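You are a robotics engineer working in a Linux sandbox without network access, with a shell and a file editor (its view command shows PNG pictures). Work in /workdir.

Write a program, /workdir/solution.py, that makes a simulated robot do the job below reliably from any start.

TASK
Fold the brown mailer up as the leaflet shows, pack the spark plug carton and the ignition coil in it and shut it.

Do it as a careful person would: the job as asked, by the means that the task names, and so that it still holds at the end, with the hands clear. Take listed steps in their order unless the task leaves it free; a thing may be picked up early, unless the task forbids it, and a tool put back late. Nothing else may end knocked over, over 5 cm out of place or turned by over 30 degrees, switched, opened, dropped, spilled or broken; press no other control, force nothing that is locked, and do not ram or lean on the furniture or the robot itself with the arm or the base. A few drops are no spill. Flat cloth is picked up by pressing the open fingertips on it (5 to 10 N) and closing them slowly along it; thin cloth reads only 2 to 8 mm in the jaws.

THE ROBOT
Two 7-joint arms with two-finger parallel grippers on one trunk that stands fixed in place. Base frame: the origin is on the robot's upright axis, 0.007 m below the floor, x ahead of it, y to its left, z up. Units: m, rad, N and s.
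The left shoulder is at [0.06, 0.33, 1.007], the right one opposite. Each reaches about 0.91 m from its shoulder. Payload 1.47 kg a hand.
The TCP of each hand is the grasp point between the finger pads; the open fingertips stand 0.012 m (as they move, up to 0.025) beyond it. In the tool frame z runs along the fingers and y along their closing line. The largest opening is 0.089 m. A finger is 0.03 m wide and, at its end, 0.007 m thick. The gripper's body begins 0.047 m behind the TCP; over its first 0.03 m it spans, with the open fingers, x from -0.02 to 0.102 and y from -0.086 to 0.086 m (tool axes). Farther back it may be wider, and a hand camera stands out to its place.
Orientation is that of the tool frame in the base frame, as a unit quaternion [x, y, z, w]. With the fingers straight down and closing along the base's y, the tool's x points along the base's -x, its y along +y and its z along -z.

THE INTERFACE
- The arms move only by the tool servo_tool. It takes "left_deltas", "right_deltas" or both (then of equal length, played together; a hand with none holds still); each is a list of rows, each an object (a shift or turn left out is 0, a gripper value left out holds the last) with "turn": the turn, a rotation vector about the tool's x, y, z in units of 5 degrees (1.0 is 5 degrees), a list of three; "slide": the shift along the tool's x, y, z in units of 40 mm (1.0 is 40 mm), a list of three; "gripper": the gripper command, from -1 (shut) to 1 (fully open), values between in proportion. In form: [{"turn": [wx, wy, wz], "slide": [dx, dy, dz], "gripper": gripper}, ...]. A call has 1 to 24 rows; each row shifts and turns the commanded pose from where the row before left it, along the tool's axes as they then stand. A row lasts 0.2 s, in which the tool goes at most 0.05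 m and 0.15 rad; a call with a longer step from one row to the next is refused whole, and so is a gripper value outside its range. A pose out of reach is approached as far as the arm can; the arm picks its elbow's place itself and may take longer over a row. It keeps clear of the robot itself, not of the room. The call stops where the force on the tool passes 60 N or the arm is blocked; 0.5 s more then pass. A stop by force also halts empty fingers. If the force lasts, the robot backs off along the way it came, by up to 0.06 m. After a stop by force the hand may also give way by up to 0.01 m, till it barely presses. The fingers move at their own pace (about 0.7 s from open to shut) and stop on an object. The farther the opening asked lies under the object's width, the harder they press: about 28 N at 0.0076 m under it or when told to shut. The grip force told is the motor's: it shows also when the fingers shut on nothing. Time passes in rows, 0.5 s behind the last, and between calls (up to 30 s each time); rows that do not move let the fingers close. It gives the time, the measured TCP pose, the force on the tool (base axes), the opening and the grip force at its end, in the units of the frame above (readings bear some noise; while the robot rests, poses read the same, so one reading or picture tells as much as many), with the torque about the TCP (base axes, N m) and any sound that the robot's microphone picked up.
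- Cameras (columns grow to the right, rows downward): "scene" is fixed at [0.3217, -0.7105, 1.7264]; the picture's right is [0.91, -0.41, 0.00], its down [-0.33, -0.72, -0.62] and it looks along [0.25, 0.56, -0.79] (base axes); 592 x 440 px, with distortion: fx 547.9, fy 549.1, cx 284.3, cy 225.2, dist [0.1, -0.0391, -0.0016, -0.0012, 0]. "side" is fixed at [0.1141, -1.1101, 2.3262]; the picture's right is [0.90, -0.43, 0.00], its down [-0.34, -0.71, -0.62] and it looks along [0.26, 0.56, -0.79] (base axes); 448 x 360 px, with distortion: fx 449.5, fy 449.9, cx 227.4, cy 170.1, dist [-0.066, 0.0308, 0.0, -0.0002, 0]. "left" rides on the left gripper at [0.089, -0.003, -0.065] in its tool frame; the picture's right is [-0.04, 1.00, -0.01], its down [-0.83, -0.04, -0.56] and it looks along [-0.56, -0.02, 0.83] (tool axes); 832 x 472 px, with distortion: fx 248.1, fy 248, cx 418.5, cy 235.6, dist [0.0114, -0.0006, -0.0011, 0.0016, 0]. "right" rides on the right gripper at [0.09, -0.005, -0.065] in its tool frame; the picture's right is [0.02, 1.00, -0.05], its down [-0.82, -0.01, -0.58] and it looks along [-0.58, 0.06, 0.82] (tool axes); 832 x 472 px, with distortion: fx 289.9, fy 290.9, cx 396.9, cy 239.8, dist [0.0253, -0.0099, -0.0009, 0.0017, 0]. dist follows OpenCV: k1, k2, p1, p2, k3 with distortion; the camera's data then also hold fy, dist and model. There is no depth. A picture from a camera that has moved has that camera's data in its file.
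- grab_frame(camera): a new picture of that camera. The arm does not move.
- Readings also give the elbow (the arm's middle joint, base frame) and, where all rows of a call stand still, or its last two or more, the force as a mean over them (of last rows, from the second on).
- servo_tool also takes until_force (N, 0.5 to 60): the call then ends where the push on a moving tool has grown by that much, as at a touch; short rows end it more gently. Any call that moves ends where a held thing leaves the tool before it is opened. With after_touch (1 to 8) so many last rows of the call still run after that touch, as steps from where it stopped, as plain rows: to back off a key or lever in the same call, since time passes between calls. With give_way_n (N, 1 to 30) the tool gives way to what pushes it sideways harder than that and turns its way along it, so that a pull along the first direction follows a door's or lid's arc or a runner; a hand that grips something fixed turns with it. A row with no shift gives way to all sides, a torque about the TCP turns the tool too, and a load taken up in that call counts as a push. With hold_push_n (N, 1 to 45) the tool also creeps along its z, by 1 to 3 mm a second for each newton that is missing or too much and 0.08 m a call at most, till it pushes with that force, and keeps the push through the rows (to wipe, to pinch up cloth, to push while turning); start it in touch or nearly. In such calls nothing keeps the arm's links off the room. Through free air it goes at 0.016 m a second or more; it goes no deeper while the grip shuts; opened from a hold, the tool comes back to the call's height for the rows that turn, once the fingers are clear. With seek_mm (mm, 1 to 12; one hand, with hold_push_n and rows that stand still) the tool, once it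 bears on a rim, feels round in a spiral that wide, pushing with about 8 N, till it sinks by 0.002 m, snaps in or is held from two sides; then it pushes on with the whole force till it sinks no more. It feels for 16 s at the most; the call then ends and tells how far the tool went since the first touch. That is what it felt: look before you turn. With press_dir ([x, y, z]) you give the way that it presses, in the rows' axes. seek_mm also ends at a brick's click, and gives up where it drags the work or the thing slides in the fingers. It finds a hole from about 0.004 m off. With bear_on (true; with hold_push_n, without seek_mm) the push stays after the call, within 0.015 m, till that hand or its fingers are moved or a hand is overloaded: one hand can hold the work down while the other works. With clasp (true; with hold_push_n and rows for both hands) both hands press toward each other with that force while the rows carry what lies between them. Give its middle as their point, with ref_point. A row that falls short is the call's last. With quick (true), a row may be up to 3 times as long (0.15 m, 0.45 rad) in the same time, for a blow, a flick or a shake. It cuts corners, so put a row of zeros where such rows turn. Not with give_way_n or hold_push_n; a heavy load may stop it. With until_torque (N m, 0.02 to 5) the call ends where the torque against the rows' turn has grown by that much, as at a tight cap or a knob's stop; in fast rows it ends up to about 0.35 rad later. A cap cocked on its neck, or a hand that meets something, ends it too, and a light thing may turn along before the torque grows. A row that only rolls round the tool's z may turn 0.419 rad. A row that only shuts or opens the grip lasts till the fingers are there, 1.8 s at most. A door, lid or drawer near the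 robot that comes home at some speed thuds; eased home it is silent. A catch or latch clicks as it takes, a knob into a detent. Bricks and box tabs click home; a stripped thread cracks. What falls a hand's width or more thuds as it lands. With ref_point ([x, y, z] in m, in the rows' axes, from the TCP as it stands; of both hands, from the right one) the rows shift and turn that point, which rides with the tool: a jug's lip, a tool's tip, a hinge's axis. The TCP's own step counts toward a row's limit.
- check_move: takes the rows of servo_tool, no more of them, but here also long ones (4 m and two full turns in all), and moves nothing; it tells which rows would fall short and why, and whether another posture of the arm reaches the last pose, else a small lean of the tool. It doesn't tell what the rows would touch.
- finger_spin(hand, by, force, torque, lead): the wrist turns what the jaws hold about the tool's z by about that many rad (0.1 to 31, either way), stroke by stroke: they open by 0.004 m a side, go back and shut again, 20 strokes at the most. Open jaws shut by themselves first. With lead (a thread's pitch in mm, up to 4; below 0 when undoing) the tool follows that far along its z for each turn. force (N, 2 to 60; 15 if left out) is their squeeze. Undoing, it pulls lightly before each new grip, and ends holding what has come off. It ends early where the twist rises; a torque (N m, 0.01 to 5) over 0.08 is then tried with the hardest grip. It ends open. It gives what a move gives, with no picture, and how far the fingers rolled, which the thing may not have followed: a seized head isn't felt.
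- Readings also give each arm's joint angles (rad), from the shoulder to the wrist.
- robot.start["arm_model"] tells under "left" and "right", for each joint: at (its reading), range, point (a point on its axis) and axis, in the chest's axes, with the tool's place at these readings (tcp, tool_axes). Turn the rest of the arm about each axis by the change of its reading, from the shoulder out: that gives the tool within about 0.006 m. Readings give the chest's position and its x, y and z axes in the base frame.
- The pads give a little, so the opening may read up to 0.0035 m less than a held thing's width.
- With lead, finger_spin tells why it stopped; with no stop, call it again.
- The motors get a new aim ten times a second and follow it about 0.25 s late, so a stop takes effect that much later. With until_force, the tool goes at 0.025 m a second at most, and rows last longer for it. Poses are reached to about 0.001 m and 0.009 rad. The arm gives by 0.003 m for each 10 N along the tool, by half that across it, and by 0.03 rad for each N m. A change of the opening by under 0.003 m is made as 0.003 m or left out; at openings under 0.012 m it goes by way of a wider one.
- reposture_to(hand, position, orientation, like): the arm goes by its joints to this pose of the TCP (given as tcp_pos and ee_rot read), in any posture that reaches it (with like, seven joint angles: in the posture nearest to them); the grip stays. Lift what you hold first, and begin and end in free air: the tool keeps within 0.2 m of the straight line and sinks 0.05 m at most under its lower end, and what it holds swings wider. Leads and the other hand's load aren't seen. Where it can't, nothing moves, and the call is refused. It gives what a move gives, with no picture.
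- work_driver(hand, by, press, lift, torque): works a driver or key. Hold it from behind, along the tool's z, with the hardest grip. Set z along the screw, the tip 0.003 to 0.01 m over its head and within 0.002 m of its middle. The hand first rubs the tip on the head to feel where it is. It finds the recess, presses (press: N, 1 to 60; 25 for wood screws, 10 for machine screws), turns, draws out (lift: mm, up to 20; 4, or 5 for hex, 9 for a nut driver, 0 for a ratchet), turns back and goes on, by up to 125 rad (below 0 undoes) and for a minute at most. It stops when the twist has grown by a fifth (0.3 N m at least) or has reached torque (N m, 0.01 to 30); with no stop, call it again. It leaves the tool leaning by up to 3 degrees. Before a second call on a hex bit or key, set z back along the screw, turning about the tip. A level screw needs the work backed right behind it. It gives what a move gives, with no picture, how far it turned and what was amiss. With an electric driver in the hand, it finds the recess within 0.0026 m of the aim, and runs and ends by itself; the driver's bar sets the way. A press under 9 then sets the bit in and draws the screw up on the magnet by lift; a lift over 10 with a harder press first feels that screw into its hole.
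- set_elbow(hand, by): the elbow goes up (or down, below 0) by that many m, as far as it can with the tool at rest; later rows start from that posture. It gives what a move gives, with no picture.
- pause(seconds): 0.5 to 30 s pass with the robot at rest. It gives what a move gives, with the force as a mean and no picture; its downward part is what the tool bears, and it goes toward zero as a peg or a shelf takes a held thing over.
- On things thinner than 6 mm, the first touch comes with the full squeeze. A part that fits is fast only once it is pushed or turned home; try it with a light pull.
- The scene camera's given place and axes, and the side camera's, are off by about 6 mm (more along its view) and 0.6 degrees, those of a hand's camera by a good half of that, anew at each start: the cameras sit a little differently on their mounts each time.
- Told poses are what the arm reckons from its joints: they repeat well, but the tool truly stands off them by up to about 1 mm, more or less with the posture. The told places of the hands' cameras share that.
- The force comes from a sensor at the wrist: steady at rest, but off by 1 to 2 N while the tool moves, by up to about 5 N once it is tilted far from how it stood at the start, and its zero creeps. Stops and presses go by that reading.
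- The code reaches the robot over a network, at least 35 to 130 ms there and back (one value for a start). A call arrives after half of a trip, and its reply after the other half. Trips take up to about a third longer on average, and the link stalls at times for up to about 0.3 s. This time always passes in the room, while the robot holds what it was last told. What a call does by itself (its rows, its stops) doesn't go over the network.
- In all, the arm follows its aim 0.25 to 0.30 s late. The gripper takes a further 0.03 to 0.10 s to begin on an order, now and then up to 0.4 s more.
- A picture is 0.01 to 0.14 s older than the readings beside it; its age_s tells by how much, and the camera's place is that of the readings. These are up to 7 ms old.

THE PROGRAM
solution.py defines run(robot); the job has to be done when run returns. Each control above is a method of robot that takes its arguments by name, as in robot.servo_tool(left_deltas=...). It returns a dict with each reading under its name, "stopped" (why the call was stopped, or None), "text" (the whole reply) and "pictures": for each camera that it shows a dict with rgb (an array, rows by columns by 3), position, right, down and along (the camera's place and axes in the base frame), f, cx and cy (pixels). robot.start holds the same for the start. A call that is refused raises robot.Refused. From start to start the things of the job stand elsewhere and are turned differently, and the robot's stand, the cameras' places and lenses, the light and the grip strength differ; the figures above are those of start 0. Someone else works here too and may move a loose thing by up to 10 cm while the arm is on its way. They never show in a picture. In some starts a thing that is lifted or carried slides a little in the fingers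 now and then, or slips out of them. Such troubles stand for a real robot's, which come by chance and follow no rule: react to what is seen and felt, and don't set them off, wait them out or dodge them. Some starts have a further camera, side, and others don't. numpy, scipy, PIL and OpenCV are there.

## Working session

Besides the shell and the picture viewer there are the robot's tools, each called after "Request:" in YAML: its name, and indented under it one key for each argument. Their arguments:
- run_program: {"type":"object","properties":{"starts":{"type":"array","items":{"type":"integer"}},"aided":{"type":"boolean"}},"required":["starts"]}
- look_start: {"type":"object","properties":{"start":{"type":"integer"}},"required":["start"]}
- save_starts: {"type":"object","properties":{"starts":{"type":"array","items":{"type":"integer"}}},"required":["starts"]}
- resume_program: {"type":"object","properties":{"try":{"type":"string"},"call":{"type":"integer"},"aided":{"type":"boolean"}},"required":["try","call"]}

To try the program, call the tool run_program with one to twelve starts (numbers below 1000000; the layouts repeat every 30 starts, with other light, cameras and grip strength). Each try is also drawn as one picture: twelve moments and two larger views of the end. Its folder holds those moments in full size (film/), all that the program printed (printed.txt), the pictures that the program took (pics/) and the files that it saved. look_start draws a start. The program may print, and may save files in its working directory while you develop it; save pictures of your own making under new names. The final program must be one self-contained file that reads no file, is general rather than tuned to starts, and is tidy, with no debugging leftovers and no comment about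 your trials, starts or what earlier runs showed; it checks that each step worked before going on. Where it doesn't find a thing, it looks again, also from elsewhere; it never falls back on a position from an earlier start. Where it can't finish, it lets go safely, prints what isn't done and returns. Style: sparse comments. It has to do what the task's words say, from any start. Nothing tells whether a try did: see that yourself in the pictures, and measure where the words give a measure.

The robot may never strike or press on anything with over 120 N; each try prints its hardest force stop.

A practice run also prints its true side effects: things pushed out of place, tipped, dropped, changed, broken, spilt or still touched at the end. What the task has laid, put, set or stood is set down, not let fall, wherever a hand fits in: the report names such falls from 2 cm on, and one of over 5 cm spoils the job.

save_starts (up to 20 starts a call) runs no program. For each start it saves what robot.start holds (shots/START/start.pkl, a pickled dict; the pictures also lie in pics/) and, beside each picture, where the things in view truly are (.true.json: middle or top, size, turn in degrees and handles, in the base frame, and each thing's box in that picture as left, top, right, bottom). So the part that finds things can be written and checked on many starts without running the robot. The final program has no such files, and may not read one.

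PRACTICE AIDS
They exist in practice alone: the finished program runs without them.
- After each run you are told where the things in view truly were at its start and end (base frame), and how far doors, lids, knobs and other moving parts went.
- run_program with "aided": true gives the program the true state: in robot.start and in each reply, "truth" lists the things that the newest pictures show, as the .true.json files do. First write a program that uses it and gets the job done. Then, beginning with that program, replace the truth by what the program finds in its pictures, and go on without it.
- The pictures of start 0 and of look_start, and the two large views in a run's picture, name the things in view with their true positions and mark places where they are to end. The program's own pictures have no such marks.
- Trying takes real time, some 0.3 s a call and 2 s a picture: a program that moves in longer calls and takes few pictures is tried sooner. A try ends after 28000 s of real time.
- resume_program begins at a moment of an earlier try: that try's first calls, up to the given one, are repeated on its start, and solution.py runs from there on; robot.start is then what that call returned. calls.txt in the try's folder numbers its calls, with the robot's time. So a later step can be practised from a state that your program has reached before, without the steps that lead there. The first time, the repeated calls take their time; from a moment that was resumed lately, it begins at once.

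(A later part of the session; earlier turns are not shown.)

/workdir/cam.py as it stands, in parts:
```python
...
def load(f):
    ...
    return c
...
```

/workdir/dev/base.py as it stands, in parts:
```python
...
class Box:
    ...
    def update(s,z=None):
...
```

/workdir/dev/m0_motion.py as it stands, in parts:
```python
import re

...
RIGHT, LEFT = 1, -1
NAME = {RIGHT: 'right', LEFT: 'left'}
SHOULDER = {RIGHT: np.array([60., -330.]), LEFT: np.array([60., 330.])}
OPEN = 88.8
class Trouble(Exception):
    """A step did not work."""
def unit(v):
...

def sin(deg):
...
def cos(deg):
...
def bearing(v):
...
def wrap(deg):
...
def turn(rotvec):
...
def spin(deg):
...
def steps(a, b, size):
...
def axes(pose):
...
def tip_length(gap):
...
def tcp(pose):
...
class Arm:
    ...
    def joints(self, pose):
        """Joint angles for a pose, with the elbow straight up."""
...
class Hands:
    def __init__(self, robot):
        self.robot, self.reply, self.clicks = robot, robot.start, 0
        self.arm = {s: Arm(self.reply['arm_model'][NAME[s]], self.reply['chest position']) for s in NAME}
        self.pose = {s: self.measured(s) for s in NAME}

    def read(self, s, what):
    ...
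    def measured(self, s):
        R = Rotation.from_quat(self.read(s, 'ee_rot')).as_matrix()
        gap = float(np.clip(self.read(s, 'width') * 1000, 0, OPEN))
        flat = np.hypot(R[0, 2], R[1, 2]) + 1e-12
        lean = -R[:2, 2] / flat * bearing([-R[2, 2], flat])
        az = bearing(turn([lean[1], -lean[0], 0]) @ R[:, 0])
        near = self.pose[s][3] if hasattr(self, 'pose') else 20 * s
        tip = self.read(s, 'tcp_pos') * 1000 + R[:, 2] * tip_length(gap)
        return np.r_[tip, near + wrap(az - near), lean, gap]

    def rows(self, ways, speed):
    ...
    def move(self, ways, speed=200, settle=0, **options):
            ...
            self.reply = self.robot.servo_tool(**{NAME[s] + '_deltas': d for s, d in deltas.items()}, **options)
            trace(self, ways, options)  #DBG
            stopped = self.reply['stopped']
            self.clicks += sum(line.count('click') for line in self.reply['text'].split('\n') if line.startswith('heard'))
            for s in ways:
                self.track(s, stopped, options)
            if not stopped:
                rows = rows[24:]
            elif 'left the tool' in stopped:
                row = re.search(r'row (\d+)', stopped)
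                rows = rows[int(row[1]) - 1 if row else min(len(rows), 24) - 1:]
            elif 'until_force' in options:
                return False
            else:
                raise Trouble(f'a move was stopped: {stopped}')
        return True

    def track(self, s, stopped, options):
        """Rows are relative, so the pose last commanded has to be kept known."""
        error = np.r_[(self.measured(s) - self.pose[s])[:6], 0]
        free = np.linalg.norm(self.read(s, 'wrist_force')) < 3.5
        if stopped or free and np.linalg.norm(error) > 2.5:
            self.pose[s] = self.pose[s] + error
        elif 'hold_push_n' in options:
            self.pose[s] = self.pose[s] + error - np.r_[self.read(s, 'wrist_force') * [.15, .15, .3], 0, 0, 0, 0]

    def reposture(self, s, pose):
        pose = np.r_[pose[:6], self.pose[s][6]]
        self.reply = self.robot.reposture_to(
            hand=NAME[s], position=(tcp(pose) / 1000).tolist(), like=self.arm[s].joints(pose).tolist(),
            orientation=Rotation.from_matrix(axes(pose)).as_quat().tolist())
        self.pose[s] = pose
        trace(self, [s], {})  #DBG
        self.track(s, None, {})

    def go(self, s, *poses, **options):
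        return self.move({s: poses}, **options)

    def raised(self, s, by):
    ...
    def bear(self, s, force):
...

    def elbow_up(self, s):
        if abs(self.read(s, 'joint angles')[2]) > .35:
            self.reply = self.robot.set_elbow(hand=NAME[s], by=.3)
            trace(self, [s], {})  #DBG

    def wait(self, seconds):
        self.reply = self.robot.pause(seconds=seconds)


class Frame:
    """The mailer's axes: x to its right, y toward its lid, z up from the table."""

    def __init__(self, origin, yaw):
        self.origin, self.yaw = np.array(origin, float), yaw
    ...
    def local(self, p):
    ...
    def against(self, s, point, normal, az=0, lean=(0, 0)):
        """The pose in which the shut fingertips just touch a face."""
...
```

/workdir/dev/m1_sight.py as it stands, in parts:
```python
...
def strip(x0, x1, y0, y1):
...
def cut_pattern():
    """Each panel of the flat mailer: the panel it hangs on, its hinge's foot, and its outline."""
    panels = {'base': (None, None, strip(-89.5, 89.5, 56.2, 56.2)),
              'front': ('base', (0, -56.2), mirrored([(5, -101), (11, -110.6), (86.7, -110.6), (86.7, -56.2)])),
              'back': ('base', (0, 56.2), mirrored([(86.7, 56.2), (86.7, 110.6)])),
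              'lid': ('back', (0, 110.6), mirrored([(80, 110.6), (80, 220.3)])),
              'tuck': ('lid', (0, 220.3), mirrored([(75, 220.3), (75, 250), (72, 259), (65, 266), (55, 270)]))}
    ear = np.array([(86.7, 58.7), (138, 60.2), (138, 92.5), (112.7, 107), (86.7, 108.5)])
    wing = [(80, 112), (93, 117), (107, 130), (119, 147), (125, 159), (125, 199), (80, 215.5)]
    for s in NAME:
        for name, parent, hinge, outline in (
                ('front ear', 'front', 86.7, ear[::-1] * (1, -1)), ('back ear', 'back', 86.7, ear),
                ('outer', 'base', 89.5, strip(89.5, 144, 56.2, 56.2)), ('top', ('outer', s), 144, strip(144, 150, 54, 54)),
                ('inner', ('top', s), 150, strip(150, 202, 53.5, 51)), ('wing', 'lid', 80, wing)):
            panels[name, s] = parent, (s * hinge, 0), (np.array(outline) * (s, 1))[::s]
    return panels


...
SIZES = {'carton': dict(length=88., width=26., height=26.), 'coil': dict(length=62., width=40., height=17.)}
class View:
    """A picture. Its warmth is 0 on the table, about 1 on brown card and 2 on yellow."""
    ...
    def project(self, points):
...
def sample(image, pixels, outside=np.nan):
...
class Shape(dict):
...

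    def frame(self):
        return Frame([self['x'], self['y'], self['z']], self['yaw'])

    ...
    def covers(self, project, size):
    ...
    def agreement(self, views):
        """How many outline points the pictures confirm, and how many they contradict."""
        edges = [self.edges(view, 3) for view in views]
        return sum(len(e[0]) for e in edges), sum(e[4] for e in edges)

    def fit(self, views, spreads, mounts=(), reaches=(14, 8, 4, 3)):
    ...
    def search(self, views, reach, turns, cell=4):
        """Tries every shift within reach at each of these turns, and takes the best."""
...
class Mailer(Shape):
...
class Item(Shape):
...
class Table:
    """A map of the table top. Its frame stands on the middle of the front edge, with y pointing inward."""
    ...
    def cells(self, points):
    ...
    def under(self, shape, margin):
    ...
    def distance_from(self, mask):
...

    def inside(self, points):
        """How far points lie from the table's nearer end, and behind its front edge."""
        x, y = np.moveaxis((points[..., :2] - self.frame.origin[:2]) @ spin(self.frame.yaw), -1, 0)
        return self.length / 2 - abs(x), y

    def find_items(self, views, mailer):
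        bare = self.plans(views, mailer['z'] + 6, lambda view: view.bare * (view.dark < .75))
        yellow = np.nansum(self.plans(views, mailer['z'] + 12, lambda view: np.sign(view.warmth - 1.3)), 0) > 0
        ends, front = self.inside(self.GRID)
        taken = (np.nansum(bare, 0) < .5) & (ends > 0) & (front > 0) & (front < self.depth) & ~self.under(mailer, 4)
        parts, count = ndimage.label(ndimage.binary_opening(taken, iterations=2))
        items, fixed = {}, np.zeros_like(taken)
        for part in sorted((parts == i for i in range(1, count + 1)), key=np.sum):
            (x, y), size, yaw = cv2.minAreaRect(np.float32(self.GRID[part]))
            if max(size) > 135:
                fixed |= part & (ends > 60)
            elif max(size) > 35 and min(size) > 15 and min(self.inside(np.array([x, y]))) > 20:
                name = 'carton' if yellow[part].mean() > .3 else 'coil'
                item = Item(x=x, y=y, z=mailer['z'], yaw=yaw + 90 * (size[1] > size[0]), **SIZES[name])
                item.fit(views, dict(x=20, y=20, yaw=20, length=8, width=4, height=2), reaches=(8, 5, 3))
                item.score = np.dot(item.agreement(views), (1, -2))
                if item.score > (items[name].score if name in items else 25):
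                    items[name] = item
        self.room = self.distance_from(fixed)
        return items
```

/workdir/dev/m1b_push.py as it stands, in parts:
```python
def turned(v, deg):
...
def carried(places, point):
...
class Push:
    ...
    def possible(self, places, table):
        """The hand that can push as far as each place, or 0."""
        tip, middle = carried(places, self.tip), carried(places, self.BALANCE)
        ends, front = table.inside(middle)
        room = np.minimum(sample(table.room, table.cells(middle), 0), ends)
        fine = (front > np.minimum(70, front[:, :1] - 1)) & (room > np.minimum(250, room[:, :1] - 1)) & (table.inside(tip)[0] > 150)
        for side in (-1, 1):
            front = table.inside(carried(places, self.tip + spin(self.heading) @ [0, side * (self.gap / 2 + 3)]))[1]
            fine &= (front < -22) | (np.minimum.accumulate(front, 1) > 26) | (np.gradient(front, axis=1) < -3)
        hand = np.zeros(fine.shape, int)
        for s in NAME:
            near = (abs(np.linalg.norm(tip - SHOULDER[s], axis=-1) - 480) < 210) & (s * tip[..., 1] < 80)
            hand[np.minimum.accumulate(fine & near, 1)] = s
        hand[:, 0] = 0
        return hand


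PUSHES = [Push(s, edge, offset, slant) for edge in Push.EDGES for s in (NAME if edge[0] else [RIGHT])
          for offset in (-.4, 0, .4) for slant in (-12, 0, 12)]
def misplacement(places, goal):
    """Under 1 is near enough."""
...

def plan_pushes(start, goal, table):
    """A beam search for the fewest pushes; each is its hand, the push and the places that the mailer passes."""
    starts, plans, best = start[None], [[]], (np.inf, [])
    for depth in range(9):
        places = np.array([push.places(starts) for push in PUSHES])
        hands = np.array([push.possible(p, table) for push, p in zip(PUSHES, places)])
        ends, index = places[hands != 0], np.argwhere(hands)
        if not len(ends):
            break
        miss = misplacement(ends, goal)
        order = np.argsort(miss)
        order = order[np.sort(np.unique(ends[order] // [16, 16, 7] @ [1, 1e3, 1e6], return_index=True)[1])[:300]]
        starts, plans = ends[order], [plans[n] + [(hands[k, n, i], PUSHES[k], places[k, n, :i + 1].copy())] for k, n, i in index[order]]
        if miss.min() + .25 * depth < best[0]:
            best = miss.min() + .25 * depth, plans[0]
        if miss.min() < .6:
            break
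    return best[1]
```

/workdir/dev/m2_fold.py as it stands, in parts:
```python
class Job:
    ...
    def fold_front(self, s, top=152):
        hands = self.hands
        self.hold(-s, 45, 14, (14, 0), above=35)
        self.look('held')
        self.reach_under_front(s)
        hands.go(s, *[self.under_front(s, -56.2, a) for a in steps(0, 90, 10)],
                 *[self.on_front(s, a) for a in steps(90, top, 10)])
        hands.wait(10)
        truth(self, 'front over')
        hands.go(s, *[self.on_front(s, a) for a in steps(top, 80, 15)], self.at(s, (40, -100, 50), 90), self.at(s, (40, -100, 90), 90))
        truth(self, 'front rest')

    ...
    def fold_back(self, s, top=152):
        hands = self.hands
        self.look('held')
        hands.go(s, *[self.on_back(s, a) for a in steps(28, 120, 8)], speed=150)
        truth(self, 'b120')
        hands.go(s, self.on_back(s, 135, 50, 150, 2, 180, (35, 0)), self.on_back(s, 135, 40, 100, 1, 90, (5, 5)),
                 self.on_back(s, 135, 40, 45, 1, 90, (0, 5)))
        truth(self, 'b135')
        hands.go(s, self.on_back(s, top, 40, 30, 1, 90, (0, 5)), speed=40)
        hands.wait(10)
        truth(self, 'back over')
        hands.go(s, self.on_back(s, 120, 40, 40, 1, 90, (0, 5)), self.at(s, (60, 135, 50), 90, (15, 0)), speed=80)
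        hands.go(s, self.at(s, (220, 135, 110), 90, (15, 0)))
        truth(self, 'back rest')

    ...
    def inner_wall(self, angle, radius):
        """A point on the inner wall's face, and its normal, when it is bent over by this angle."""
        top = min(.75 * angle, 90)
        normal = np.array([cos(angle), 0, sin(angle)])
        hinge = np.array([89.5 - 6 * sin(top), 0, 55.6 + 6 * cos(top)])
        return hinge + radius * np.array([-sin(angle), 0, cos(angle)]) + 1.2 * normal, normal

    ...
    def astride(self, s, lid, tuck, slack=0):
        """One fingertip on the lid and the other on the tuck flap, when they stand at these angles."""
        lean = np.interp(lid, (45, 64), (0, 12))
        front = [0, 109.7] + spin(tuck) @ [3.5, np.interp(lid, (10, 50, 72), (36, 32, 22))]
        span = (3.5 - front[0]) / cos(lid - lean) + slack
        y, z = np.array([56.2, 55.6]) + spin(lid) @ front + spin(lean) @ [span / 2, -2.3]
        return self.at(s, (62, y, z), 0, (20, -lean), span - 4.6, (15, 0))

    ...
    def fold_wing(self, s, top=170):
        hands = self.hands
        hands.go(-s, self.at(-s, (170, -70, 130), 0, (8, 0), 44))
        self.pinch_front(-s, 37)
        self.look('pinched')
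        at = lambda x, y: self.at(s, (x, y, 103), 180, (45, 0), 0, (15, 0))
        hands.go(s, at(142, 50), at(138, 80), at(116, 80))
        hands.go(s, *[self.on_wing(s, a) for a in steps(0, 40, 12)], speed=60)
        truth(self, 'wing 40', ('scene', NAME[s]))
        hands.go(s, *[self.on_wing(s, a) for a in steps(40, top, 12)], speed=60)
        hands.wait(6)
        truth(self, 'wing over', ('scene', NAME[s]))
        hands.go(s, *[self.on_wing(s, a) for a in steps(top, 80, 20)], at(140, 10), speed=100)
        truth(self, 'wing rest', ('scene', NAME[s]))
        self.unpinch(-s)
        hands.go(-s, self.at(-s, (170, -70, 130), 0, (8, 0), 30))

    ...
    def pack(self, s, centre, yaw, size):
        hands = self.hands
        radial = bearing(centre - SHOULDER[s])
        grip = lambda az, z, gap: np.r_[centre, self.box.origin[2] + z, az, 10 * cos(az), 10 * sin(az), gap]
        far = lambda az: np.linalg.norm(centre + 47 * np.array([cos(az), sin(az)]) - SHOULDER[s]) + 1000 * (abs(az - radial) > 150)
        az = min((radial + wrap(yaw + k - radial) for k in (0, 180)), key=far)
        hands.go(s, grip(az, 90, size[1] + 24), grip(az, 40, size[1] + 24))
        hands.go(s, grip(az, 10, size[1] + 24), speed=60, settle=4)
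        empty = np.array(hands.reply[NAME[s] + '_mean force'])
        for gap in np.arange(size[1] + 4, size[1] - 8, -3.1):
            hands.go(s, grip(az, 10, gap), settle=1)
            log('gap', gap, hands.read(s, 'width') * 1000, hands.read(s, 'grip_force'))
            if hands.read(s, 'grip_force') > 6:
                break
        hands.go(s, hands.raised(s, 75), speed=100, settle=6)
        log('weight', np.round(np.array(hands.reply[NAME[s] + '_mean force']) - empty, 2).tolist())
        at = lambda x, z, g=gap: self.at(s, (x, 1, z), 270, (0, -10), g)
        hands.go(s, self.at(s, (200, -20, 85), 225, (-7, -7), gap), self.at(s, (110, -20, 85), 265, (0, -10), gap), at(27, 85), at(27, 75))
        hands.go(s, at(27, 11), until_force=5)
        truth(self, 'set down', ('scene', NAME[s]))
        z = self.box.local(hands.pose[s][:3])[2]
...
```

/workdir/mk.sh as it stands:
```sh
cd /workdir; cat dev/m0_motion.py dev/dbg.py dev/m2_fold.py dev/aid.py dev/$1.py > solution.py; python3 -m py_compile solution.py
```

```bash
cd /workdir && python3 - <<'E'
s=open('dev/m0_motion.py').read()
s=s.replace("""        self.robot, self.reply, self.clicks = robot, robot.start, 0
""","""        self.robot, self.reply, self.clicks, self.carrying, self.pose = robot, robot.start, 0, False, {}
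""")
s=s.replace("""        near = self.pose[s][3] if hasattr(self, 'pose') else 20 * s
        tip = self.read(s, 'tcp_pos') * 1000 + R[:, 2] * tip_length(gap)
""","""        tip = self.read(s, 'tcp_pos') * 1000 + R[:, 2] * tip_length(gap)
        near = self.pose[s][3] if self.pose else bearing(tip[:2] - SHOULDER[s]) - s * np.degrees(self.read(s, 'joint angles')[6])
""")
s=s.replace("elif 'left the tool' in stopped:","elif 'left the tool' in stopped and not self.carrying:")
s=s.replace("elif 'until_force' in options:","elif 'until_force' in options and 'left the tool' not in stopped:")
a=s.index("    def reposture(self"); b=s.index("    def go(self")
s=s[:a]+'''    def elbow_up(self, s):
        pose = self.pose[s]
        like = self.arm[s].joints(pose)
        if abs(self.read(s, 'joint angles') - like).max() > .15:
            try:
                self.reply = self.robot.reposture_to(hand=NAME[s], position=(tcp(pose) / 1000).tolist(), like=like.tolist(),
                                                     orientation=Rotation.from_matrix(axes(pose)).as_quat().tolist())
            except self.robot.Refused:
                self.reply = self.robot.set_elbow(hand=NAME[s], by=.3)
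            trace(self, [s], {})  #DBG
            self.track(s, None, {})

'''+s[b:]
a=s.rindex("    def elbow_up(self"); b=s.index("    def wait(self")
s=s[:a]+s[b:]
open('dev/m0_motion.py','w').write(s)
s=open('dev/m1b_push.py').read()
s=s.replace("& (s * tip[..., 1] < 80)","& (s * table.across(tip) > -70)")
open('dev/m1b_push.py','w').write(s)
s=open('dev/m1_sight.py').read()
a=s.index("    def inside(self"); b=s.index("    def find_items(self")
s=s[:a]+'''    def across(self, points, axis=0):
        return (points[..., :2] - self.frame.origin[:2]) @ spin(self.frame.yaw)[:, axis]

    def inside(self, points):
        """How far points lie from the table's nearer end, and behind its front edge."""
        return self.length / 2 - abs(self.across(points)), self.across(points, 1)

'''+s[b:]
s=s.replace("""    def frame(self):
        return Frame(""","""    def place(self):
        return np.array([self['x'], self['y'], self['yaw']])

    def frame(self):
        return Frame(""")
open('dev/m1_sight.py','w').write(s)
E
cat > dev/m2_bench.py <<'E'


class Bench:
    """Finds the things on the table and moves them about."""

    def __init__(self, robot):
        self.hands = Hands(robot)
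        self.mounts = {s: np.zeros(6) for s in NAME}
        self.mailer, self.loose = Mailer(), set()
        self.items, self.packed = {}, {}

    def at(self, s, *args, **options):
        return self.box.pose(s, *args, **options)

    def views(self):
        return [View(self.hands.robot.grab_frame(camera=NAME[s])['pictures'][NAME[s]], self.mounts[s]) for s in NAME]

    def tour(self, shift=0):
        views = []
        for az, x, y in ((-90, 420, 190), (0, 560, 160), (90, 500, 200)):
            self.hands.move({s: [np.r_[x, shift - s * y, 990, s * (az - 90), 0, 0, 0]] for s in NAME}, settle=1)
            views += self.views()
        return views

    def survey(self, attempt):
        hands, mailer = self.hands, self.mailer
        hands.move({s: [np.r_[min(hands.pose[s][0], 400), hands.pose[s][1:]], np.r_[400, -s * 200, 1000, hands.pose[s][3:]]] for s in NAME})
        views = self.tour(30 * attempt)
        mailer.update(x=550., y=0., z=742., yaw=0.)
        mailer.search(views[2:], 420, range(-270, 90, 5), 6)
        mailer.fit(views, dict(x=30, y=30, yaw=10, z=30), self.mounts.values(), (24, 14, 8, 4, 3))
        self.check_seen(views, .02)
        self.table = Table(views, mailer)
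        self.items = self.table.find_items(views, mailer)
        self.box = mailer.frame()
        mailer['z'] = np.mean([self.feel_table(s) for s in NAME])
        mailer.fit(views, dict(x=30, y=30, yaw=10), self.mounts.values())
        self.table = Table(views, mailer)
        self.items = self.table.find_items(views, mailer)

    def free_spot(self, s, near, taken, clear):
        table = self.table
        ends, front = table.inside(table.GRID)
        reach = np.linalg.norm(table.GRID - SHOULDER[s], axis=-1)
        short = np.max([clear - table.distance_from(taken), 110 - ends, 70 - front, 140 - table.room, reach - 660, 300 - reach], 0)
        cost = 50 * np.maximum(short, 0) + np.linalg.norm(table.GRID - table.frame.point([s * near[0], near[1], 0])[:2], axis=-1)
        return table.GRID.reshape(-1, 2)[cost.argmin()]

    def feel_table(self, s):
        hands = self.hands
        taken = np.any([self.table.under(thing, 0) for thing in (self.mailer, *self.items.values())], 0)
        spot = self.free_spot(s, (230, 90), taken, 40)
        at = lambda z: np.r_[spot, self.mailer['z'] + z, 0, 0, 0, 0]
        hands.go(s, at(150), at(70))
        if sample(*[(v.bare, v.project(at(0)[None, :3] + [[0, -20, 0], [0, 20, 0]])) for v in self.views()][s == LEFT]).min() < .5:
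            raise Trouble('something lies where the table was to be felt')
        hands.go(s, at(14))
        missed = hands.go(s, at(-14), speed=10, until_force=3)
        z = hands.measured(s)[2] + .3 * hands.read(s, 'wrist_force')[2]
        log('table', z, 'seen', self.mailer['z'])  #DBG
        hands.go(s, at(180))
        if missed:
            raise Trouble('the table top was not felt')
        return z

    def check_seen(self, views, share=.12):
        good, wrong = self.mailer.agreement(views)
        if good < 40 or wrong > share * good:
            raise Trouble('the mailer is not seen where it should be')

    def look(self):
        """Brings the mailer's place up to date, and tells how far it has moved."""
        mailer, views = self.mailer, self.views()
        before, self.seen = dict(mailer), views
        spreads = dict.fromkeys(self.loose, 6) | dict(x=10, y=10, yaw=5)
        mailer.fit(views, spreads)
        try:
            self.check_seen(views, .05)
        except Trouble:
            mailer.update(before)
            mailer.search(views, 140, range(-48, 49, 4))
            mailer.fit(views, spreads)
            self.check_seen(views)
        mailer['yaw'] = wrap(mailer['yaw'] + 90) - 90
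        self.box = mailer.frame()
        return np.hypot(mailer['x'] - before['x'], mailer['y'] - before['y']) + 2 * abs(wrap(mailer['yaw'] - before['yaw']))

    def confirm(self, within=12):
        if self.look() > within:
            raise Trouble('the mailer has moved')

    def parked(self, s, az=0):
        return self.at(s, (240, -10, 150), az, (10, 0))

    def park(self, worker=None, az=180):
        self.hands.move({s: [self.parked(s, az * (s == worker))] for s in NAME})
        for s in NAME:
            self.hands.elbow_up(s)

    def stand_back(self):
        depth = np.clip(500 - self.table.frame.origin[0], 40, 200)
        self.hands.move({s: [self.table.frame.pose(s, (300, depth, 200), 0, (5, 0))] for s in NAME})
        for s in NAME:
            self.hands.elbow_up(s)

    def work_place(self, overhang):
        """The front wall is lifted where it overhangs the table's edge; the rest is done farther in."""
        frame, slack = self.table.frame, max(self.table.length / 2 - 505, 0)
        across = np.clip(self.table.across(np.array([500, 0])), -slack, slack)
        edge = frame.point([across, 0, 0])[0]
        depth = np.clip(520 - edge, 45, 80) if overhang else np.clip(550 - edge, 76, 260)
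        return np.r_[frame.point([across, depth, 0])[:2], frame.yaw]

    def find_items(self):
        for shift in (0, 60, -60):
            self.stand_back()
            self.items = self.table.find_items(self.tour(shift), self.mailer)
            if set(self.items) | set(self.packed) == set(SIZES):
                break
        self.stand_back()

    def strain(self, s, pose):
        """How much a pose lacks in reach, or in room toward the table's ends."""
        parts = pose[:3] + [[0, 0, -271], [89, 0, -90], [0, 86, -80], [0, -86, -80]] @ axes(pose).T
        reach = np.linalg.norm(parts[0, :2] - SHOULDER[s])
        inward = pose[4:6] @ unit(SHOULDER[s] - pose[:2])
        twist = abs(pose[3] - bearing(pose[:2] - SHOULDER[s]))
        lacks = [reach - 690, 290 - reach, 3 * (inward - 12), 3 * (twist - 145), -70 - s * self.table.across(pose)]
        return np.maximum(np.r_[lacks, [105, 45, 15, 15] - self.table.inside(parts)[0]], 0).sum()

    def grip_pose(self, s, centre, az, lean, gap):
        outward = bearing(centre - SHOULDER[s])
        z = self.mailer['z'] + 6.5 + 15 * abs(sin(lean[0])) + gap / 2 * abs(sin(lean[1]))
        return np.r_[centre, z, outward + wrap(az - outward), spin(az) @ lean, gap]

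    def choose_grip(self, item):
        options = [(s, turned_by, (along, across)) for s in NAME for turned_by in (0, 180)
                   for along in range(-30, 31, 10) for across in (-12, 0, 12)]
        return min(options, key=lambda o: self.strain(o[0], self.grip_pose(o[0], item.place()[:2], item['yaw'] + o[1], o[2], 50))
                   + .1 * abs(o[2][0] - 10) + abs(o[2][1]) + 4 * (o[2] != (10, 0)))

    def pick(self, name):
        hands = self.hands
        if name not in self.items:
            self.find_items()
        if name not in self.items:
            raise Trouble(f'the {name} is not to be seen')
        item = self.items.pop(name)
        s, turned_by, lean = self.choose_grip(item)
        at = lambda z, gap: self.grip_pose(s, item.place()[:2], item['yaw'] + turned_by, lean, gap) + [0, 0, z, 0, 0, 0, 0]
        hands.go(s, at(150, 0), at(150, OPEN))
        views = self.views()
        hands.go(s, at(55, OPEN))
        views += self.views()
        item.fit(views, dict(x=10, y=10, yaw=10, length=5, width=4, height=2))
        good, wrong = item.agreement(views)
        log('item', name, np.array(list(item.values())), good, wrong, s, lean)  #DBG
        if good < 25 or wrong > .4 * good:
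            raise Trouble(f'the {name} has moved')
        wide = min(item['width'] + 28, OPEN)
        hands.go(s, at(32, wide))
        if not hands.go(s, at(0, wide), until_force=6):
            raise Trouble(f'the fingers came down on the {name}')
        for gap in np.arange(item['width'] + 7, 12, -3.1):
            hands.go(s, np.r_[hands.pose[s][:6], gap], settle=1)
            if hands.read(s, 'grip_force') > 6:
                break
        else:
            raise Trouble(f'the {name} is not between the fingers')
        log('grip', gap, hands.measured(s)[6], hands.read(s, 'grip_force'))  #DBG
        hands.carrying = True
        hands.go(s, hands.raised(s, 36), speed=80)
        return s, item, lean

    def set_down(self, s, pose):
        hands = self.hands
        hands.go(s, pose - [0, 0, 2, 0, 0, 0, 0], speed=20, until_force=3)
        hands.carrying = False
        hands.go(s, hands.pose[s] + [0, 0, 0, 0, 0, 0, 13], settle=2)
        hands.go(s, hands.raised(s, 75), speed=100)

    def move_aside(self, name, taken):
        s, item, lean = self.pick(name)
        self.put_aside(s, name, item, lean, taken)

    def put_aside(self, s, name, item, lean, taken):
        hands = self.hands
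        taken = np.any([taken] + [self.table.under(other, 20) for other in self.items.values()], 0)
        spot = self.free_spot(s, (340, 150), taken, 75)
        at = lambda az, lean: self.grip_pose(s, spot, az, lean, hands.pose[s][6])
        az = min(range(0, 360, 15), key=lambda az: self.strain(s, at(az, lean)) + self.strain(s, at(az, (10, 0)))
                 + .02 * abs(at(az, lean)[3] - hands.pose[s][3]))
        pose = np.r_[spot, hands.pose[s][2], at(az, lean)[3:]]
        hands.go(s, pose, pose - [0, 0, 24, 0, 0, 0, 0], speed=120)
        self.set_down(s, hands.raised(s, -12))
        hands.go(s, hands.raised(s, 100))
        item.update(x=spot[0] * 1., y=spot[1] * 1., yaw=az * 1.)
        self.items[name] = item
        self.stand_back()

    def swept(self, plan):
        """The part of the table that the pushes and the folding need."""
        table, ghost = self.table, Mailer(z=0)
        taken = np.zeros(table.GRID.shape[:2], np.uint8)
        areas = [(place, strip(-x, x, y, y)) for x, y in ((275, 45), (205, 60), (170, 125))
                 for place in np.linspace(self.work_place(True), self.work_place(False), 6)[-1 if x > 205 else 0:]]
        for _, push, places in plan:
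            for place in places:
                ghost.update(x=place[0], y=place[1], yaw=place[2])
                taken |= ghost.covers(table.cells, taken.shape)
                areas.append((place, push.tip + turned(np.array(strip(-25, 25, *[push.gap / 2 + 15] * 2)), push.heading)))
        for place, corners in areas:
            cv2.fillConvexPoly(taken, np.int32(table.cells(carried(place, corners))), 1)
        return taken > 0

    def push(self, s, push, count):
        hands, mailer = self.hands, self.mailer

        def way():
            places = push.places(mailer.place()[None])[0, :count]
            tips = carried(places, push.tip)
            az = places[:, 2] + push.heading
            az -= 180 * round((az.mean() - bearing(tips.mean(0) - SHOULDER[s])) / 180)
            poses = [np.r_[tip, mailer['z'] - 1.3, a, 0, 0, push.gap] for tip, a in zip(tips, az)]
            return [poses[0] - np.r_[7 * spin(places[0, 2] + push.heading)[:, 0], 0, 0, 0, 0, 0]] + poses

        above = lambda z: way()[0] + [0, 0, z, 0, 0, 0, 0]
        hands.go(s, above(130), above(50))
        if self.look() < 8:
            hands.go(s, above(9))
            hands.go(s, *way(), until_force=14)
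            mailer.update(zip(('x', 'y', 'yaw'), push.places(mailer.place()[None])[0, count - 1]))
        hands.go(s, hands.raised(s, 100))

    def place_blank(self):
        goal = self.work_place(True)
        for _ in range(20):
            self.stand_back()
            self.look()
            gone = [name for name, item in self.items.items() if np.dot(item.agreement(self.seen), (1, -1)) < -5]
            if gone or len(self.items) < len(SIZES):
                self.find_items()
                self.look()
            there = misplacement(self.mailer.place(), goal) < 1
            plan = [] if there else plan_pushes(self.mailer.place(), goal, self.table, self.mailer['back'] < 3)
            log('plan', [(s, p.point.tolist(), np.round(w[-1]).tolist()) for s, p, w in plan[:1]], len(plan))  #DBG
            taken = self.swept(plan)
            in_way = [name for name, item in self.items.items() if (self.table.under(item, 14) & taken).any()]
            if in_way:
                self.move_aside(in_way[0], taken | self.table.under(self.mailer, 0))
            elif there:
                return
            elif plan:
                self.push(*plan[0][:2], len(plan[0][2]))
            else:
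                break
        raise Trouble('the flat mailer could not be brought to the table\'s edge')
E
python3 - <<'E'
s=open('/workdir/dev/m1b_push.py').read()
s=s.replace("def plan_pushes(start, goal, table):","def plan_pushes(start, goal, table, flat):")
s=s.replace("    starts, plans, best = start","    pushes = [push for push in PUSHES if flat or push.point[1] < 100]\n    starts, plans, best = start")
s=s.replace("for push in PUSHES])","for push in pushes])").replace("zip(PUSHES, places)","zip(pushes, places)").replace("PUSHES[k]","pushes[k]")
open('/workdir/dev/m1b_push.py','w').write(s)
E
cat > dev/m3_fold.py <<'E'


class Job(Bench):
    """The folding. Places are in the mailer's frame, for the right hand; s mirrors them."""

    def expect(self, panel, low, high):
        self.measure(panel)
        if not low <= self.mailer[panel] <= high:
            raise Trouble(f'the fold stands at {self.mailer[panel]:.0f} degrees')

    def folded(self, panel, angle):
        self.mailer[panel] = angle
        self.loose.add(panel)

    def hold(self, s, x, y, lean, above=10, gap=0):
        hands = self.hands
        at = lambda z: self.at(s, (x, y, z), 0, lean, gap, (14, 0))
        hands.go(s, at(85))
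        self.confirm()
        hands.go(s, at(above))
        hands.go(s, at(-8), speed=15, until_force=6)
        hands.bear(s, 25)
        self.confirm()

    def hold_flap(self, s):
        self.hold(s, 185, -4, (12, 0), gap=64)

    def let_go(self, s):
        self.hands.go(s, self.hands.raised(s, 95))

    def under_front(self, s, hinge, angle, x):
        radius = hinge + 110.6
        lean = float(np.clip(25 - (angle - 20) / 2, 0, 25))
        y = hinge - radius * cos(angle) - 1.2 * sin(angle) + 14 * sin(lean)
        return self.at(s, (x, y, radius * sin(angle) - 14 * cos(lean)), 90, (0, -lean), 0, (15, 0))

    def reach_under_front(self, s, x):
        pose = self.under_front(s, 0, 0, x)
        shift = lambda y, z: pose + np.r_[spin(self.box.yaw) @ [0, y], z, 0, 0, 0, 0]
        self.hands.go(s, shift(-14, 110), shift(-14, 32))
        if not self.hands.go(s, shift(-14, 8), shift(3, 0), until_force=10):
            raise Trouble('the finger did not get under the front wall')

    def crease_back(self, attempt, s=RIGHT):
        """Lifting the base against the back wall leaves the lid standing off the table, where a finger gets under it."""
        hands = self.hands
        self.place_blank()
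        self.park(s, 90)
        self.hold(-s, 40, 78, (18, 4), 35)
        self.reach_under_front(s, 55)
        hands.go(s, *[self.under_front(s, 56.2, a, 55) for a in steps(0, 60, 8)], settle=3 + 10 * attempt)
        hands.go(s, *[self.under_front(s, 56.2, a, 55) for a in steps(60, 15, 15)],
                 self.at(s, (55, -140, 60), 90, (0, -25), 0, (15, 0)), self.parked(s, 90))
        self.let_go(-s)
        self.folded('back', 21)
        self.park()
        self.expect('back', 14, 60)

    def on_front(self, s, angle):
        return self.at(s, (40, -56.2 - 40 * cos(angle) - sin(angle), 1 + 40 * sin(angle) - cos(angle)), 90, corner=(15, 0))

    def fold_front(self, attempt, s=RIGHT):
        hands, top = self.hands, 152 + 3 * attempt
        if self.mailer['front'] < 10 and misplacement(self.mailer.place(), self.work_place(True)) > 1.3:
            self.place_blank()
        self.park(s, 90)
        self.hold(-s, 45, 14, (14, 0), 35)
        self.reach_under_front(s, 40)
        hands.go(s, *[self.under_front(s, -56.2, a, 40) for a in steps(0, 90, 10)], *[self.on_front(s, a) for a in steps(90, top, 10)])
        hands.wait(10 + 8 * attempt)
        truth(self, 'front over')  #DBG
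        hands.go(s, *[self.on_front(s, a) for a in steps(top, 80, 15)],
                 self.at(s, (40, -100, 50), 90), self.at(s, (40, -100, 90), 90), self.parked(s, 90))
        self.let_go(-s)
        self.folded('front', 87)
        for side in NAME:
            self.folded(('front ear', side), -13)
        self.park()
        self.expect('front', 76, 110)

    def on_back(self, s, angle, x=74, radius=195, off=8, az=180, lean=(48, -14)):
        along, normal = np.array([0, cos(angle), sin(angle)]), np.array([0, sin(angle), -cos(angle)])
        return self.box.against(s, [x, 56.2, 1.2] + radius * along + off * normal, normal, az, lean)

    def fold_back(self, attempt, s=RIGHT):
        hands = self.hands
        self.park(s)
        self.hold(-s, 45, 14, (14, 0), 35)
        low = max(self.mailer['back'] - 3, 14)
        hands.go(s, self.at(s, (160, 200, 130), 180, (48, -14)), self.on_back(s, low, 125, 200))
        hands.go(s, self.on_back(s, low), *[self.on_back(s, a) for a in steps(low, 84, 8)], speed=120, settle=3)
        hands.go(s, *[self.on_back(s, a) for a in steps(84, max(low, 28), 12)])
        self.folded('back', max(low, 31))
        self.let_go(-s)
        self.hold_flap(-s)
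        hands.go(s, *[self.on_back(s, a) for a in steps(max(low, 28), 120, 8)], speed=150)
        hands.go(s, self.on_back(s, 135, 50, 150, 2, 180, (35, 0)), self.on_back(s, 135, 40, 100, 1, 90, (5, 5)),
                 self.on_back(s, 135, 40, 45, 1, 90, (0, 5)))
        hands.go(s, self.on_back(s, 157, 40, 36, 1, 90, (0, 5)), speed=40)
        hands.wait(10 + 8 * attempt)
        truth(self, 'back over')  #DBG
        hands.go(s, self.on_back(s, 120, 40, 40, 1, 90, (0, 5)), self.at(s, (60, 125, 50), 90, (15, 0)), speed=80)
        hands.go(s, self.at(s, (220, 125, 110), 90, (15, 0)), self.parked(s, 90))
        self.let_go(-s)
        self.folded('back', 90)
        self.folded('lid', 2)
        for side in NAME:
            self.folded(('back ear', side), -20)
        self.park()
        self.expect('back', 76, 110)

    def on_front_wall(self, s, z, gap):
        return self.at(s, (45, -56.2, z), 0, (8, 0), gap)

    def pinch(self, s, low=28):
        hands = self.hands
        hands.go(s, self.at(s, (170, -70, 130), 0, (8, 0), 44), self.on_front_wall(s, 90, 44))
        self.confirm()
        hands.go(s, self.on_front_wall(s, 70, 44), self.on_front_wall(s, low, 44), self.on_front_wall(s, low, 0), speed=120, settle=3)
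        if not 1 < hands.measured(s)[6] < 6:
            raise Trouble('the front wall is not between the fingers')
        self.mailer['front'] = 90
        self.confirm(20)

    def unpinch(self, s):
        hands = self.hands
        hands.go(s, np.r_[hands.pose[s][:6], 30], settle=1)
        hands.go(s, self.on_front_wall(s, 80, 30), self.at(s, (170, -70, 130), 0, (8, 0), 30))

    def bring_in(self, attempt=0):
        goal = self.work_place(False)
        for _ in range(3):
            if misplacement(self.mailer.place(), goal) < .9:
                return
            s = RIGHT if self.mailer['y'] < 0 else LEFT
            self.pinch(s, 37)
            self.mailer.update(zip(('x', 'y', 'yaw'), goal))
            self.box = self.mailer.frame()
            self.hands.go(s, self.on_front_wall(s, 38, 0), speed=60)
            self.unpinch(s)
            self.park()
            self.look()
        raise Trouble('the mailer does not stay in its place')

    def on_ear(self, s, end, angle, z=37):
        radius = np.interp(angle, (90, 140), (31, 38))
        off = 2 + 6.5 * abs(cos(angle))
        x = 86.7 + radius * cos(angle) + off * sin(angle)
        y = end * (56.2 - radius * sin(angle) + off * cos(angle))
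        swing = np.interp(angle, (40, 130), (0, 22 if end > 0 else 0))
        lean = np.interp(angle, (40, 130), (56, 50))
        return self.at(s, (x, y, z), 180 - swing, (lean * cos(swing), -lean * sin(swing)), 0, (15, 0))

    def fold_ears(self, attempt, s):
        hands, ears = self.hands, {1: ('back ear', s), -1: ('front ear', s)}
        self.bring_in()
        self.park(s)
        self.hold_flap(-s)
        for end, ear in ears.items():
            if self.mailer[ear] < 68:
                at = lambda x, y, z: self.at(s, (x, end * y, z), 180, (56, 0), 0, (15, 0))
                hands.go(s, at(170, 0, 90), at(170, 105, 70), at(118, 105, 37), at(118, 64, 37))
                hands.go(s, *[self.on_ear(s, end, a) for a in steps(0, 150, 12)], speed=60)
                hands.wait(4 + 6 * attempt)
                hands.go(s, self.on_ear(s, end, 125, 42), self.on_ear(s, end, 110, 80), at(120, 0, 90), speed=100)
                self.folded(ear, 81)
                self.confirm()
        for ear in ears.values():
            self.expect(ear, 68, 110)
        self.let_go(-s)
        self.park()
        self.look()

    def rolled(self, s, angle, pivot):
        x, z = np.array([pivot, 0]) + spin(-angle) @ [45 - pivot, 28]
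        return self.at(s, (x, -56.2, z), 0, (8 + angle, 0))

    def under_side(self, s, angle):
        lean = np.interp(angle, (30, 90), (50, 25))
        off = np.interp(angle, (20, 60), (9, 4))
        return self.at(s, (89.5 + 102 * cos(angle) + off * sin(angle), -15, 1.2 + 102 * sin(angle) - off * cos(angle)),
                       180, (lean, 0), 0, (15, 0))

    def raise_side(self, s):
        """One hand tips the mailer by its front wall, so that the other gets under the side wall."""
        hands = self.hands
        pivot = 90 if self.mailer['outer', -s] > 45 else 204
        roll = bearing([pivot + 204, 50])
        beside = lambda z: self.at(s, (225, -15, z), 180, (50, 0), 0, (15, 0))
        hands.move({-s: [self.rolled(-s, roll, pivot)], s: [beside(90), beside(28)]}, settle=2)
        hands.go(s, self.under_side(s, 20))
        hands.go(-s, self.rolled(-s, 0, pivot), speed=60)
        hands.go(s, *[self.under_side(s, a) for a in steps(20, 100, 10)], speed=100, settle=3)
        truth(self, 'side up', ('scene', NAME[s]))  #DBG

    def inner_wall(self, angle, radius):
        """A point on the inner wall's face, and its normal, when it is bent over by this angle."""
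        top = min(.75 * angle, 90)
        normal = np.array([cos(angle), 0, sin(angle)])
        hinge = np.array([89.5 - 6 * sin(top), 0, 55.6 + 6 * cos(top)])
        return hinge + radius * np.array([-sin(angle), 0, cos(angle)]) + 1.2 * normal, normal

    def over_side(self, s, angle):
        point, normal = self.inner_wall(angle, np.interp(angle, (40, 105), (27, 13)))
        return self.box.against(s, point - [0, 12, 0], normal, 180, (np.interp(angle, (20, 80), (35, 60)), 0))

    def lock_side(self, s):
        """One hand backs the outer wall while the other sweeps the inner wall down until its tabs click."""
        hands = self.hands
        inside = lambda x, z: self.at(-s, (-x, 0, z), 0, (28, 0), 0, (-15, 0))
        sweep = lambda angle: inside(*self.inner_wall(angle, 33)[0][::2])
        beside = lambda x, z, corner: self.at(s, (x, -4, z), 180, (55, 0), 0, (15 * corner, 0))
        hands.go(s, *[self.over_side(s, a) for a in steps(20, 115, 10)], speed=80)
        hands.go(-s, *[self.on_front_wall(-s, z, 30) for z in (28, 28, 80)], inside(20, 95), inside(48, 80), sweep(112))
        hands.go(s, beside(85, 62, -1), beside(112, 58, -1), beside(97, 46, 1), beside(91, 44, 1), speed=100)
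        hands.clicks = 0
        hands.go(-s, *[sweep(a) for a in steps(112, 160, 10)], speed=50)
        for extra in (0, 3, 6):
            hands.go(s, beside(97, 46, 1), beside(91, 44, 1), speed=100) if extra else None
            hands.go(-s, inside(76, 22), inside(84, 27), inside(92 + extra, 29), speed=25, settle=2)
            hands.go(-s, inside(83.5, 26), inside(83.5, 26), inside(83.5, 14.5), speed=25, settle=2)
            truth(self, 'dragged', (NAME[s],))  #DBG
            hands.go(s, beside(96, 46, 1), beside(112, 58, -1))
            if hands.clicks < 2:
                hands.go(s, beside(95, 64, -1), beside(83.5, 64, -1))
                hands.go(s, beside(83.5, 53.5 - extra, -1), speed=20, settle=2)
                hands.go(s, beside(85, 66, -1), beside(112, 60, -1))
            if hands.clicks >= 2:
                break
        hands.go(-s, inside(75, 25), inside(60, 110), self.at(-s, (120, -30, 130), 0, (20, 0)))

    def fold_side(self, attempt, s):
        self.bring_in()
        self.park(s)
        self.pinch(-s)
        self.raise_side(s)
        self.lock_side(s)
        for name in ('outer', 'top', 'inner', 'front ear', 'back ear'):
            self.mailer[name, s] = 90
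            self.loose.discard((name, s))
        self.park()
        self.expect(('outer', s), 84, 96)

    def pack(self, attempt, name):
        hands = self.hands
        self.bring_in()
        self.stand_back()
        s, item, lean = self.pick(name)
        if lean != (10, 0):
            self.put_aside(s, name, item, lean, self.table.under(self.mailer, 60))
            s, item, lean = self.pick(name)
        side = -s if s in self.packed.values() else s
        gap, floor = hands.pose[s][6], hands.pose[s][2] - self.mailer['z'] - 36 + 2.4
        hands.go(s, hands.raised(s, 28), speed=80)
        hands.go(s, self.at(s, (200, -20, 75), 225, (-7, -7), gap), self.at(s, (130, -20, 75), 265, (0, -10), gap), speed=150)
        self.look()
        at = lambda y, z: self.at(s, (27 * s * side, y, z), 270, (0, -10), gap)
        hands.go(s, at(-10, 75), at(0, 70), speed=100)
        hands.go(s, at(0, 30), until_force=4)
        self.set_down(s, at(min(53 - item['length'] / 2, 8), floor))
        hands.go(s, self.at(s, (110, -20, 95), 265, (0, -10), hands.pose[s][6]), self.parked(s, 180))
        self.packed[name] = side
        self.park()
        self.look()

    def through_wing(self, s, out, gap):
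        return self.at(s, (69 + out * sin(70), 58, 108 + out * cos(70)), 180, (70, 0), gap)

    def on_tuck(self, s, angle, x):
        y, z = np.array([57, 165.3]) + spin(angle) @ [3.5, 38]
        return self.at(s, (x, y + 25, z - 2.3), 0, (15, 0), 44, (15, 0))

    def fold_tuck(self, attempt, s=LEFT):
        """The tuck flap is only creased lightly: its spring against the front wall is what keeps the lid shut."""
        hands = self.hands
        over = lambda *tip: self.at(s, tip, 0, (15, 0), 44)
        self.bring_in()
        self.park(-s)
        hands.go(-s, self.at(-s, (200, 58, 160), 180, (60, 0), 40), self.through_wing(-s, 75, 40))
        self.confirm()
        hands.go(-s, self.through_wing(-s, 0, 40), self.through_wing(-s, 0, 0), settle=3)
        hands.go(s, over(150, 10, 245), over(20, 100, 240), self.on_tuck(s, -20, 0))
        hands.go(s, *[self.on_tuck(s, a, 0) for a in steps(-20, 100 + 5 * attempt, 15)], speed=50)
        hands.go(s, over(0, 55, 230), over(170, 0, 220))
        hands.go(-s, *[self.through_wing(-s, out, 16) for out in (0, 0, 80)], self.parked(-s, 180))
        self.folded('tuck', 42)
        self.park()
        self.expect('tuck', 30, 75)

    def on_wing(self, s, angle):
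        off = 2 + 6.5 * abs(cos(angle))
        return self.at(s, (80 + 35 * cos(angle) + off * sin(angle), 57 - 35 * sin(angle) + off * cos(angle), 103), 180,
                       (np.interp(angle, (20, 120), (45, 62)), 0), 0, (15, 0))

    def fold_wing(self, attempt, s):
        hands, top = self.hands, 170 + 3 * attempt
        at = lambda x, y: self.at(s, (x, y, 103), 180, (45, 0), 0, (15, 0))
        self.bring_in()
        self.park(s)
        self.pinch(-s, 37)
        hands.go(s, at(142, 50), at(138, 80), at(116, 80))
        hands.go(s, *[self.on_wing(s, a) for a in steps(0, top, 12)], speed=60)
        hands.wait(6 + 8 * attempt)
        truth(self, 'wing over', ('scene', NAME[s]))  #DBG
        hands.go(s, *[self.on_wing(s, a) for a in steps(top, 80, 20)], at(140, 10), speed=100)
        self.folded(('wing', s), 91)
        self.expect(('wing', s), 86, 115)
        self.unpinch(-s)
        hands.go(s, self.parked(s, 180))
        self.park()
        self.look()

    def astride(self, s, lid, tuck, slack=0):
        """One fingertip on the lid and the other on the tuck flap, when they stand at these angles."""
        lean = np.interp(lid, (45, 64), (0, 12))
        front = [0, 109.7] + spin(tuck) @ [3.5, np.interp(lid, (10, 50, 72), (36, 32, 22))]
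        span = (3.5 - front[0]) / cos(lid - lean) + slack
        y, z = np.array([56.2, 55.6]) + spin(lid) @ front + spin(lean) @ [span / 2, -2.3]
        return self.at(s, (62, y, z), 0, (20, -lean), span - 4.6, (15, 0))

    def on_lid(self, s, angle):
        y, z = np.array([56.2, 55.6]) + spin(angle) @ [3.5, 62] - spin(12) @ [32.3, 2.3]
        return self.at(s, (62, y, z), 0, (20, -12), 60, (15, 0))

    def shut_lid(self, attempt):
        hands = self.hands
        self.bring_in()
        s = RIGHT if self.mailer['y'] > -30 else LEFT
        pin = lambda *tip: self.at(-s, tip, 270, (0, -6), 40, (-15, 0))
        over = lambda *tip: self.at(s, tip, 0, (20, 0), 44)
        self.park(-s)
        hands.go(-s, self.at(-s, (170, -70, 130), 200, (8, 0), 40), pin(110, -65, 110), pin(52, -53, 90))
        self.confirm()
        hands.go(-s, pin(52, -53, 66))
        if hands.go(-s, pin(52, -53, 46), speed=15, until_force=5):
            raise Trouble('the front wall was not felt')
        hands.bear(-s, 22)
        self.confirm()
        hands.go(s, over(170, 40, 230), over(55, 55, 230), self.on_tuck(s, 35, 62))
        hands.go(s, *[self.on_tuck(s, a, 62) for a in steps(35, 80, 15)], self.astride(s, 8, 95, 8),
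                 *[self.astride(s, a, min(117, 180 - a)) for a in steps(6, 72, 6)], speed=40)
        truth(self, 'lid 72', ('scene', NAME[-s]))  #DBG
        hands.go(s, self.on_lid(s, 79), speed=30)
        hands.go(-s, pin(52, -58, 85), pin(110, -75, 110), self.at(-s, (170, -70, 130), 200, (8, 0), 40))
        hands.go(s, *[self.on_lid(s, a) for a in steps(79, 100, 6)], speed=20, settle=10)
        self.let_go(s)
        self.mailer.update(lid=91, tuck=88)
        self.loose.clear()
        self.park()
        self.expect('lid', 86, 96)

    def retreat(self):
        hands = self.hands
        hands.carrying = False
        hands.move({s: [np.r_[hands.pose[s][:6], min(hands.measured(s)[6] + 14, OPEN)]] for s in NAME}, settle=2)
        for s in NAME:
            pose = hands.pose[s]
            hands.go(s, pose - np.r_[90 * axes(pose)[:, 2], 0, 0, 0, 0], speed=80)

    def stages(self):
        yield 'find the mailer', self.survey
        yield 'crease the back wall', self.crease_back
        yield 'fold the front wall', self.fold_front
        yield 'fold the back wall', self.fold_back
        for s in (RIGHT, LEFT):
            yield f'fold the {NAME[s]} ears', partial(self.fold_ears, s=s)
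        for s in (LEFT, RIGHT):
            yield f'fold the {NAME[s]} side wall', partial(self.fold_side, s=s)
        for name in ('coil', 'carton'):
            yield f'pack the {name}', partial(self.pack, name=name)
        yield 'fold the tuck flap', self.fold_tuck
        for s in (RIGHT, LEFT):
            yield f'fold the {NAME[s]} wing', partial(self.fold_wing, s=s)
        yield 'shut the lid', self.shut_lid
E
sed -i 's/^import re$/import re\nfrom functools import partial/' dev/m0_motion.py
cat > dev/dbg.py <<'E'


import pickle, traceback
LOG, TR, REC = open('log.txt', 'w'), open('trace.txt', 'w'), open('looks.pkl', 'wb')
JOB = []
def log(*a):
    print(*[np.round(x, 1).tolist() if isinstance(x, (np.ndarray, float, np.number)) else x for x in a], file=LOG); LOG.flush()
def trace(h, ways, options):
    r = h.reply
    ex = [l for l in r['text'].split('\n') if not l.startswith(('clock', 'left_', 'right_', 'chest', 'stops so', 'left joints', 'right joints'))]
    ex = [l for l in ex if 'force on the tool changed' not in l and ('left the tool' not in l or h.carrying)]
    if ex: log('  !', r['clock'], ex)
    b = JOB[0].box if JOB and getattr(JOB[0], 'box', None) else Frame([0, 0, 0], 0)
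    f = lambda v, n=0: ' '.join('%.*f' % (n, x) for x in v)
    for s in ways:
        m = h.measured(s)
        print(h.robot.n, '%.1f' % r['clock'], NAME[s][0], 'tip', f(b.local(m[:3]), 1), '| err', f((m - h.pose[s])[:3] @ turn([0, 0, b.yaw]), 1), f((m - h.pose[s])[3:6]), '| F', f(h.read(s, 'wrist_force') @ turn([0, 0, b.yaw]), 1),
              '| w %.1f' % m[6], '| q', f(h.read(s, 'joint angles'), 1), '| el %.2f' % h.read(s, 'elbow')[1], 'STOP' if r['stopped'] else '', file=TR)
    TR.flush()
TRUE = {'front': 'front wall', 'back': 'back wall', 'lid': 'lid', 'tuck': 'tuck flap'}
for _s in NAME:
    for _k, _n in (('front ear',) * 2, ('back ear',) * 2, ('outer', 'outer wall'), ('top', 'wall top'), ('inner', 'inner wall'), ('wing', 'lid wing')):
        TRUE[_k, _s] = NAME[_s] + ' ' + _n
short = lambda n: ''.join(w[0] for w in n.split())
class Counter:
    def __init__(self, robot, n=0): self.r = robot; self.n = n; self.pics = 0; self.start = robot.start; self.Refused = robot.Refused; self.T = {}; self.fresh = {}; self.note(robot.start)
    def note(self, r):
        if r.get('truth'):
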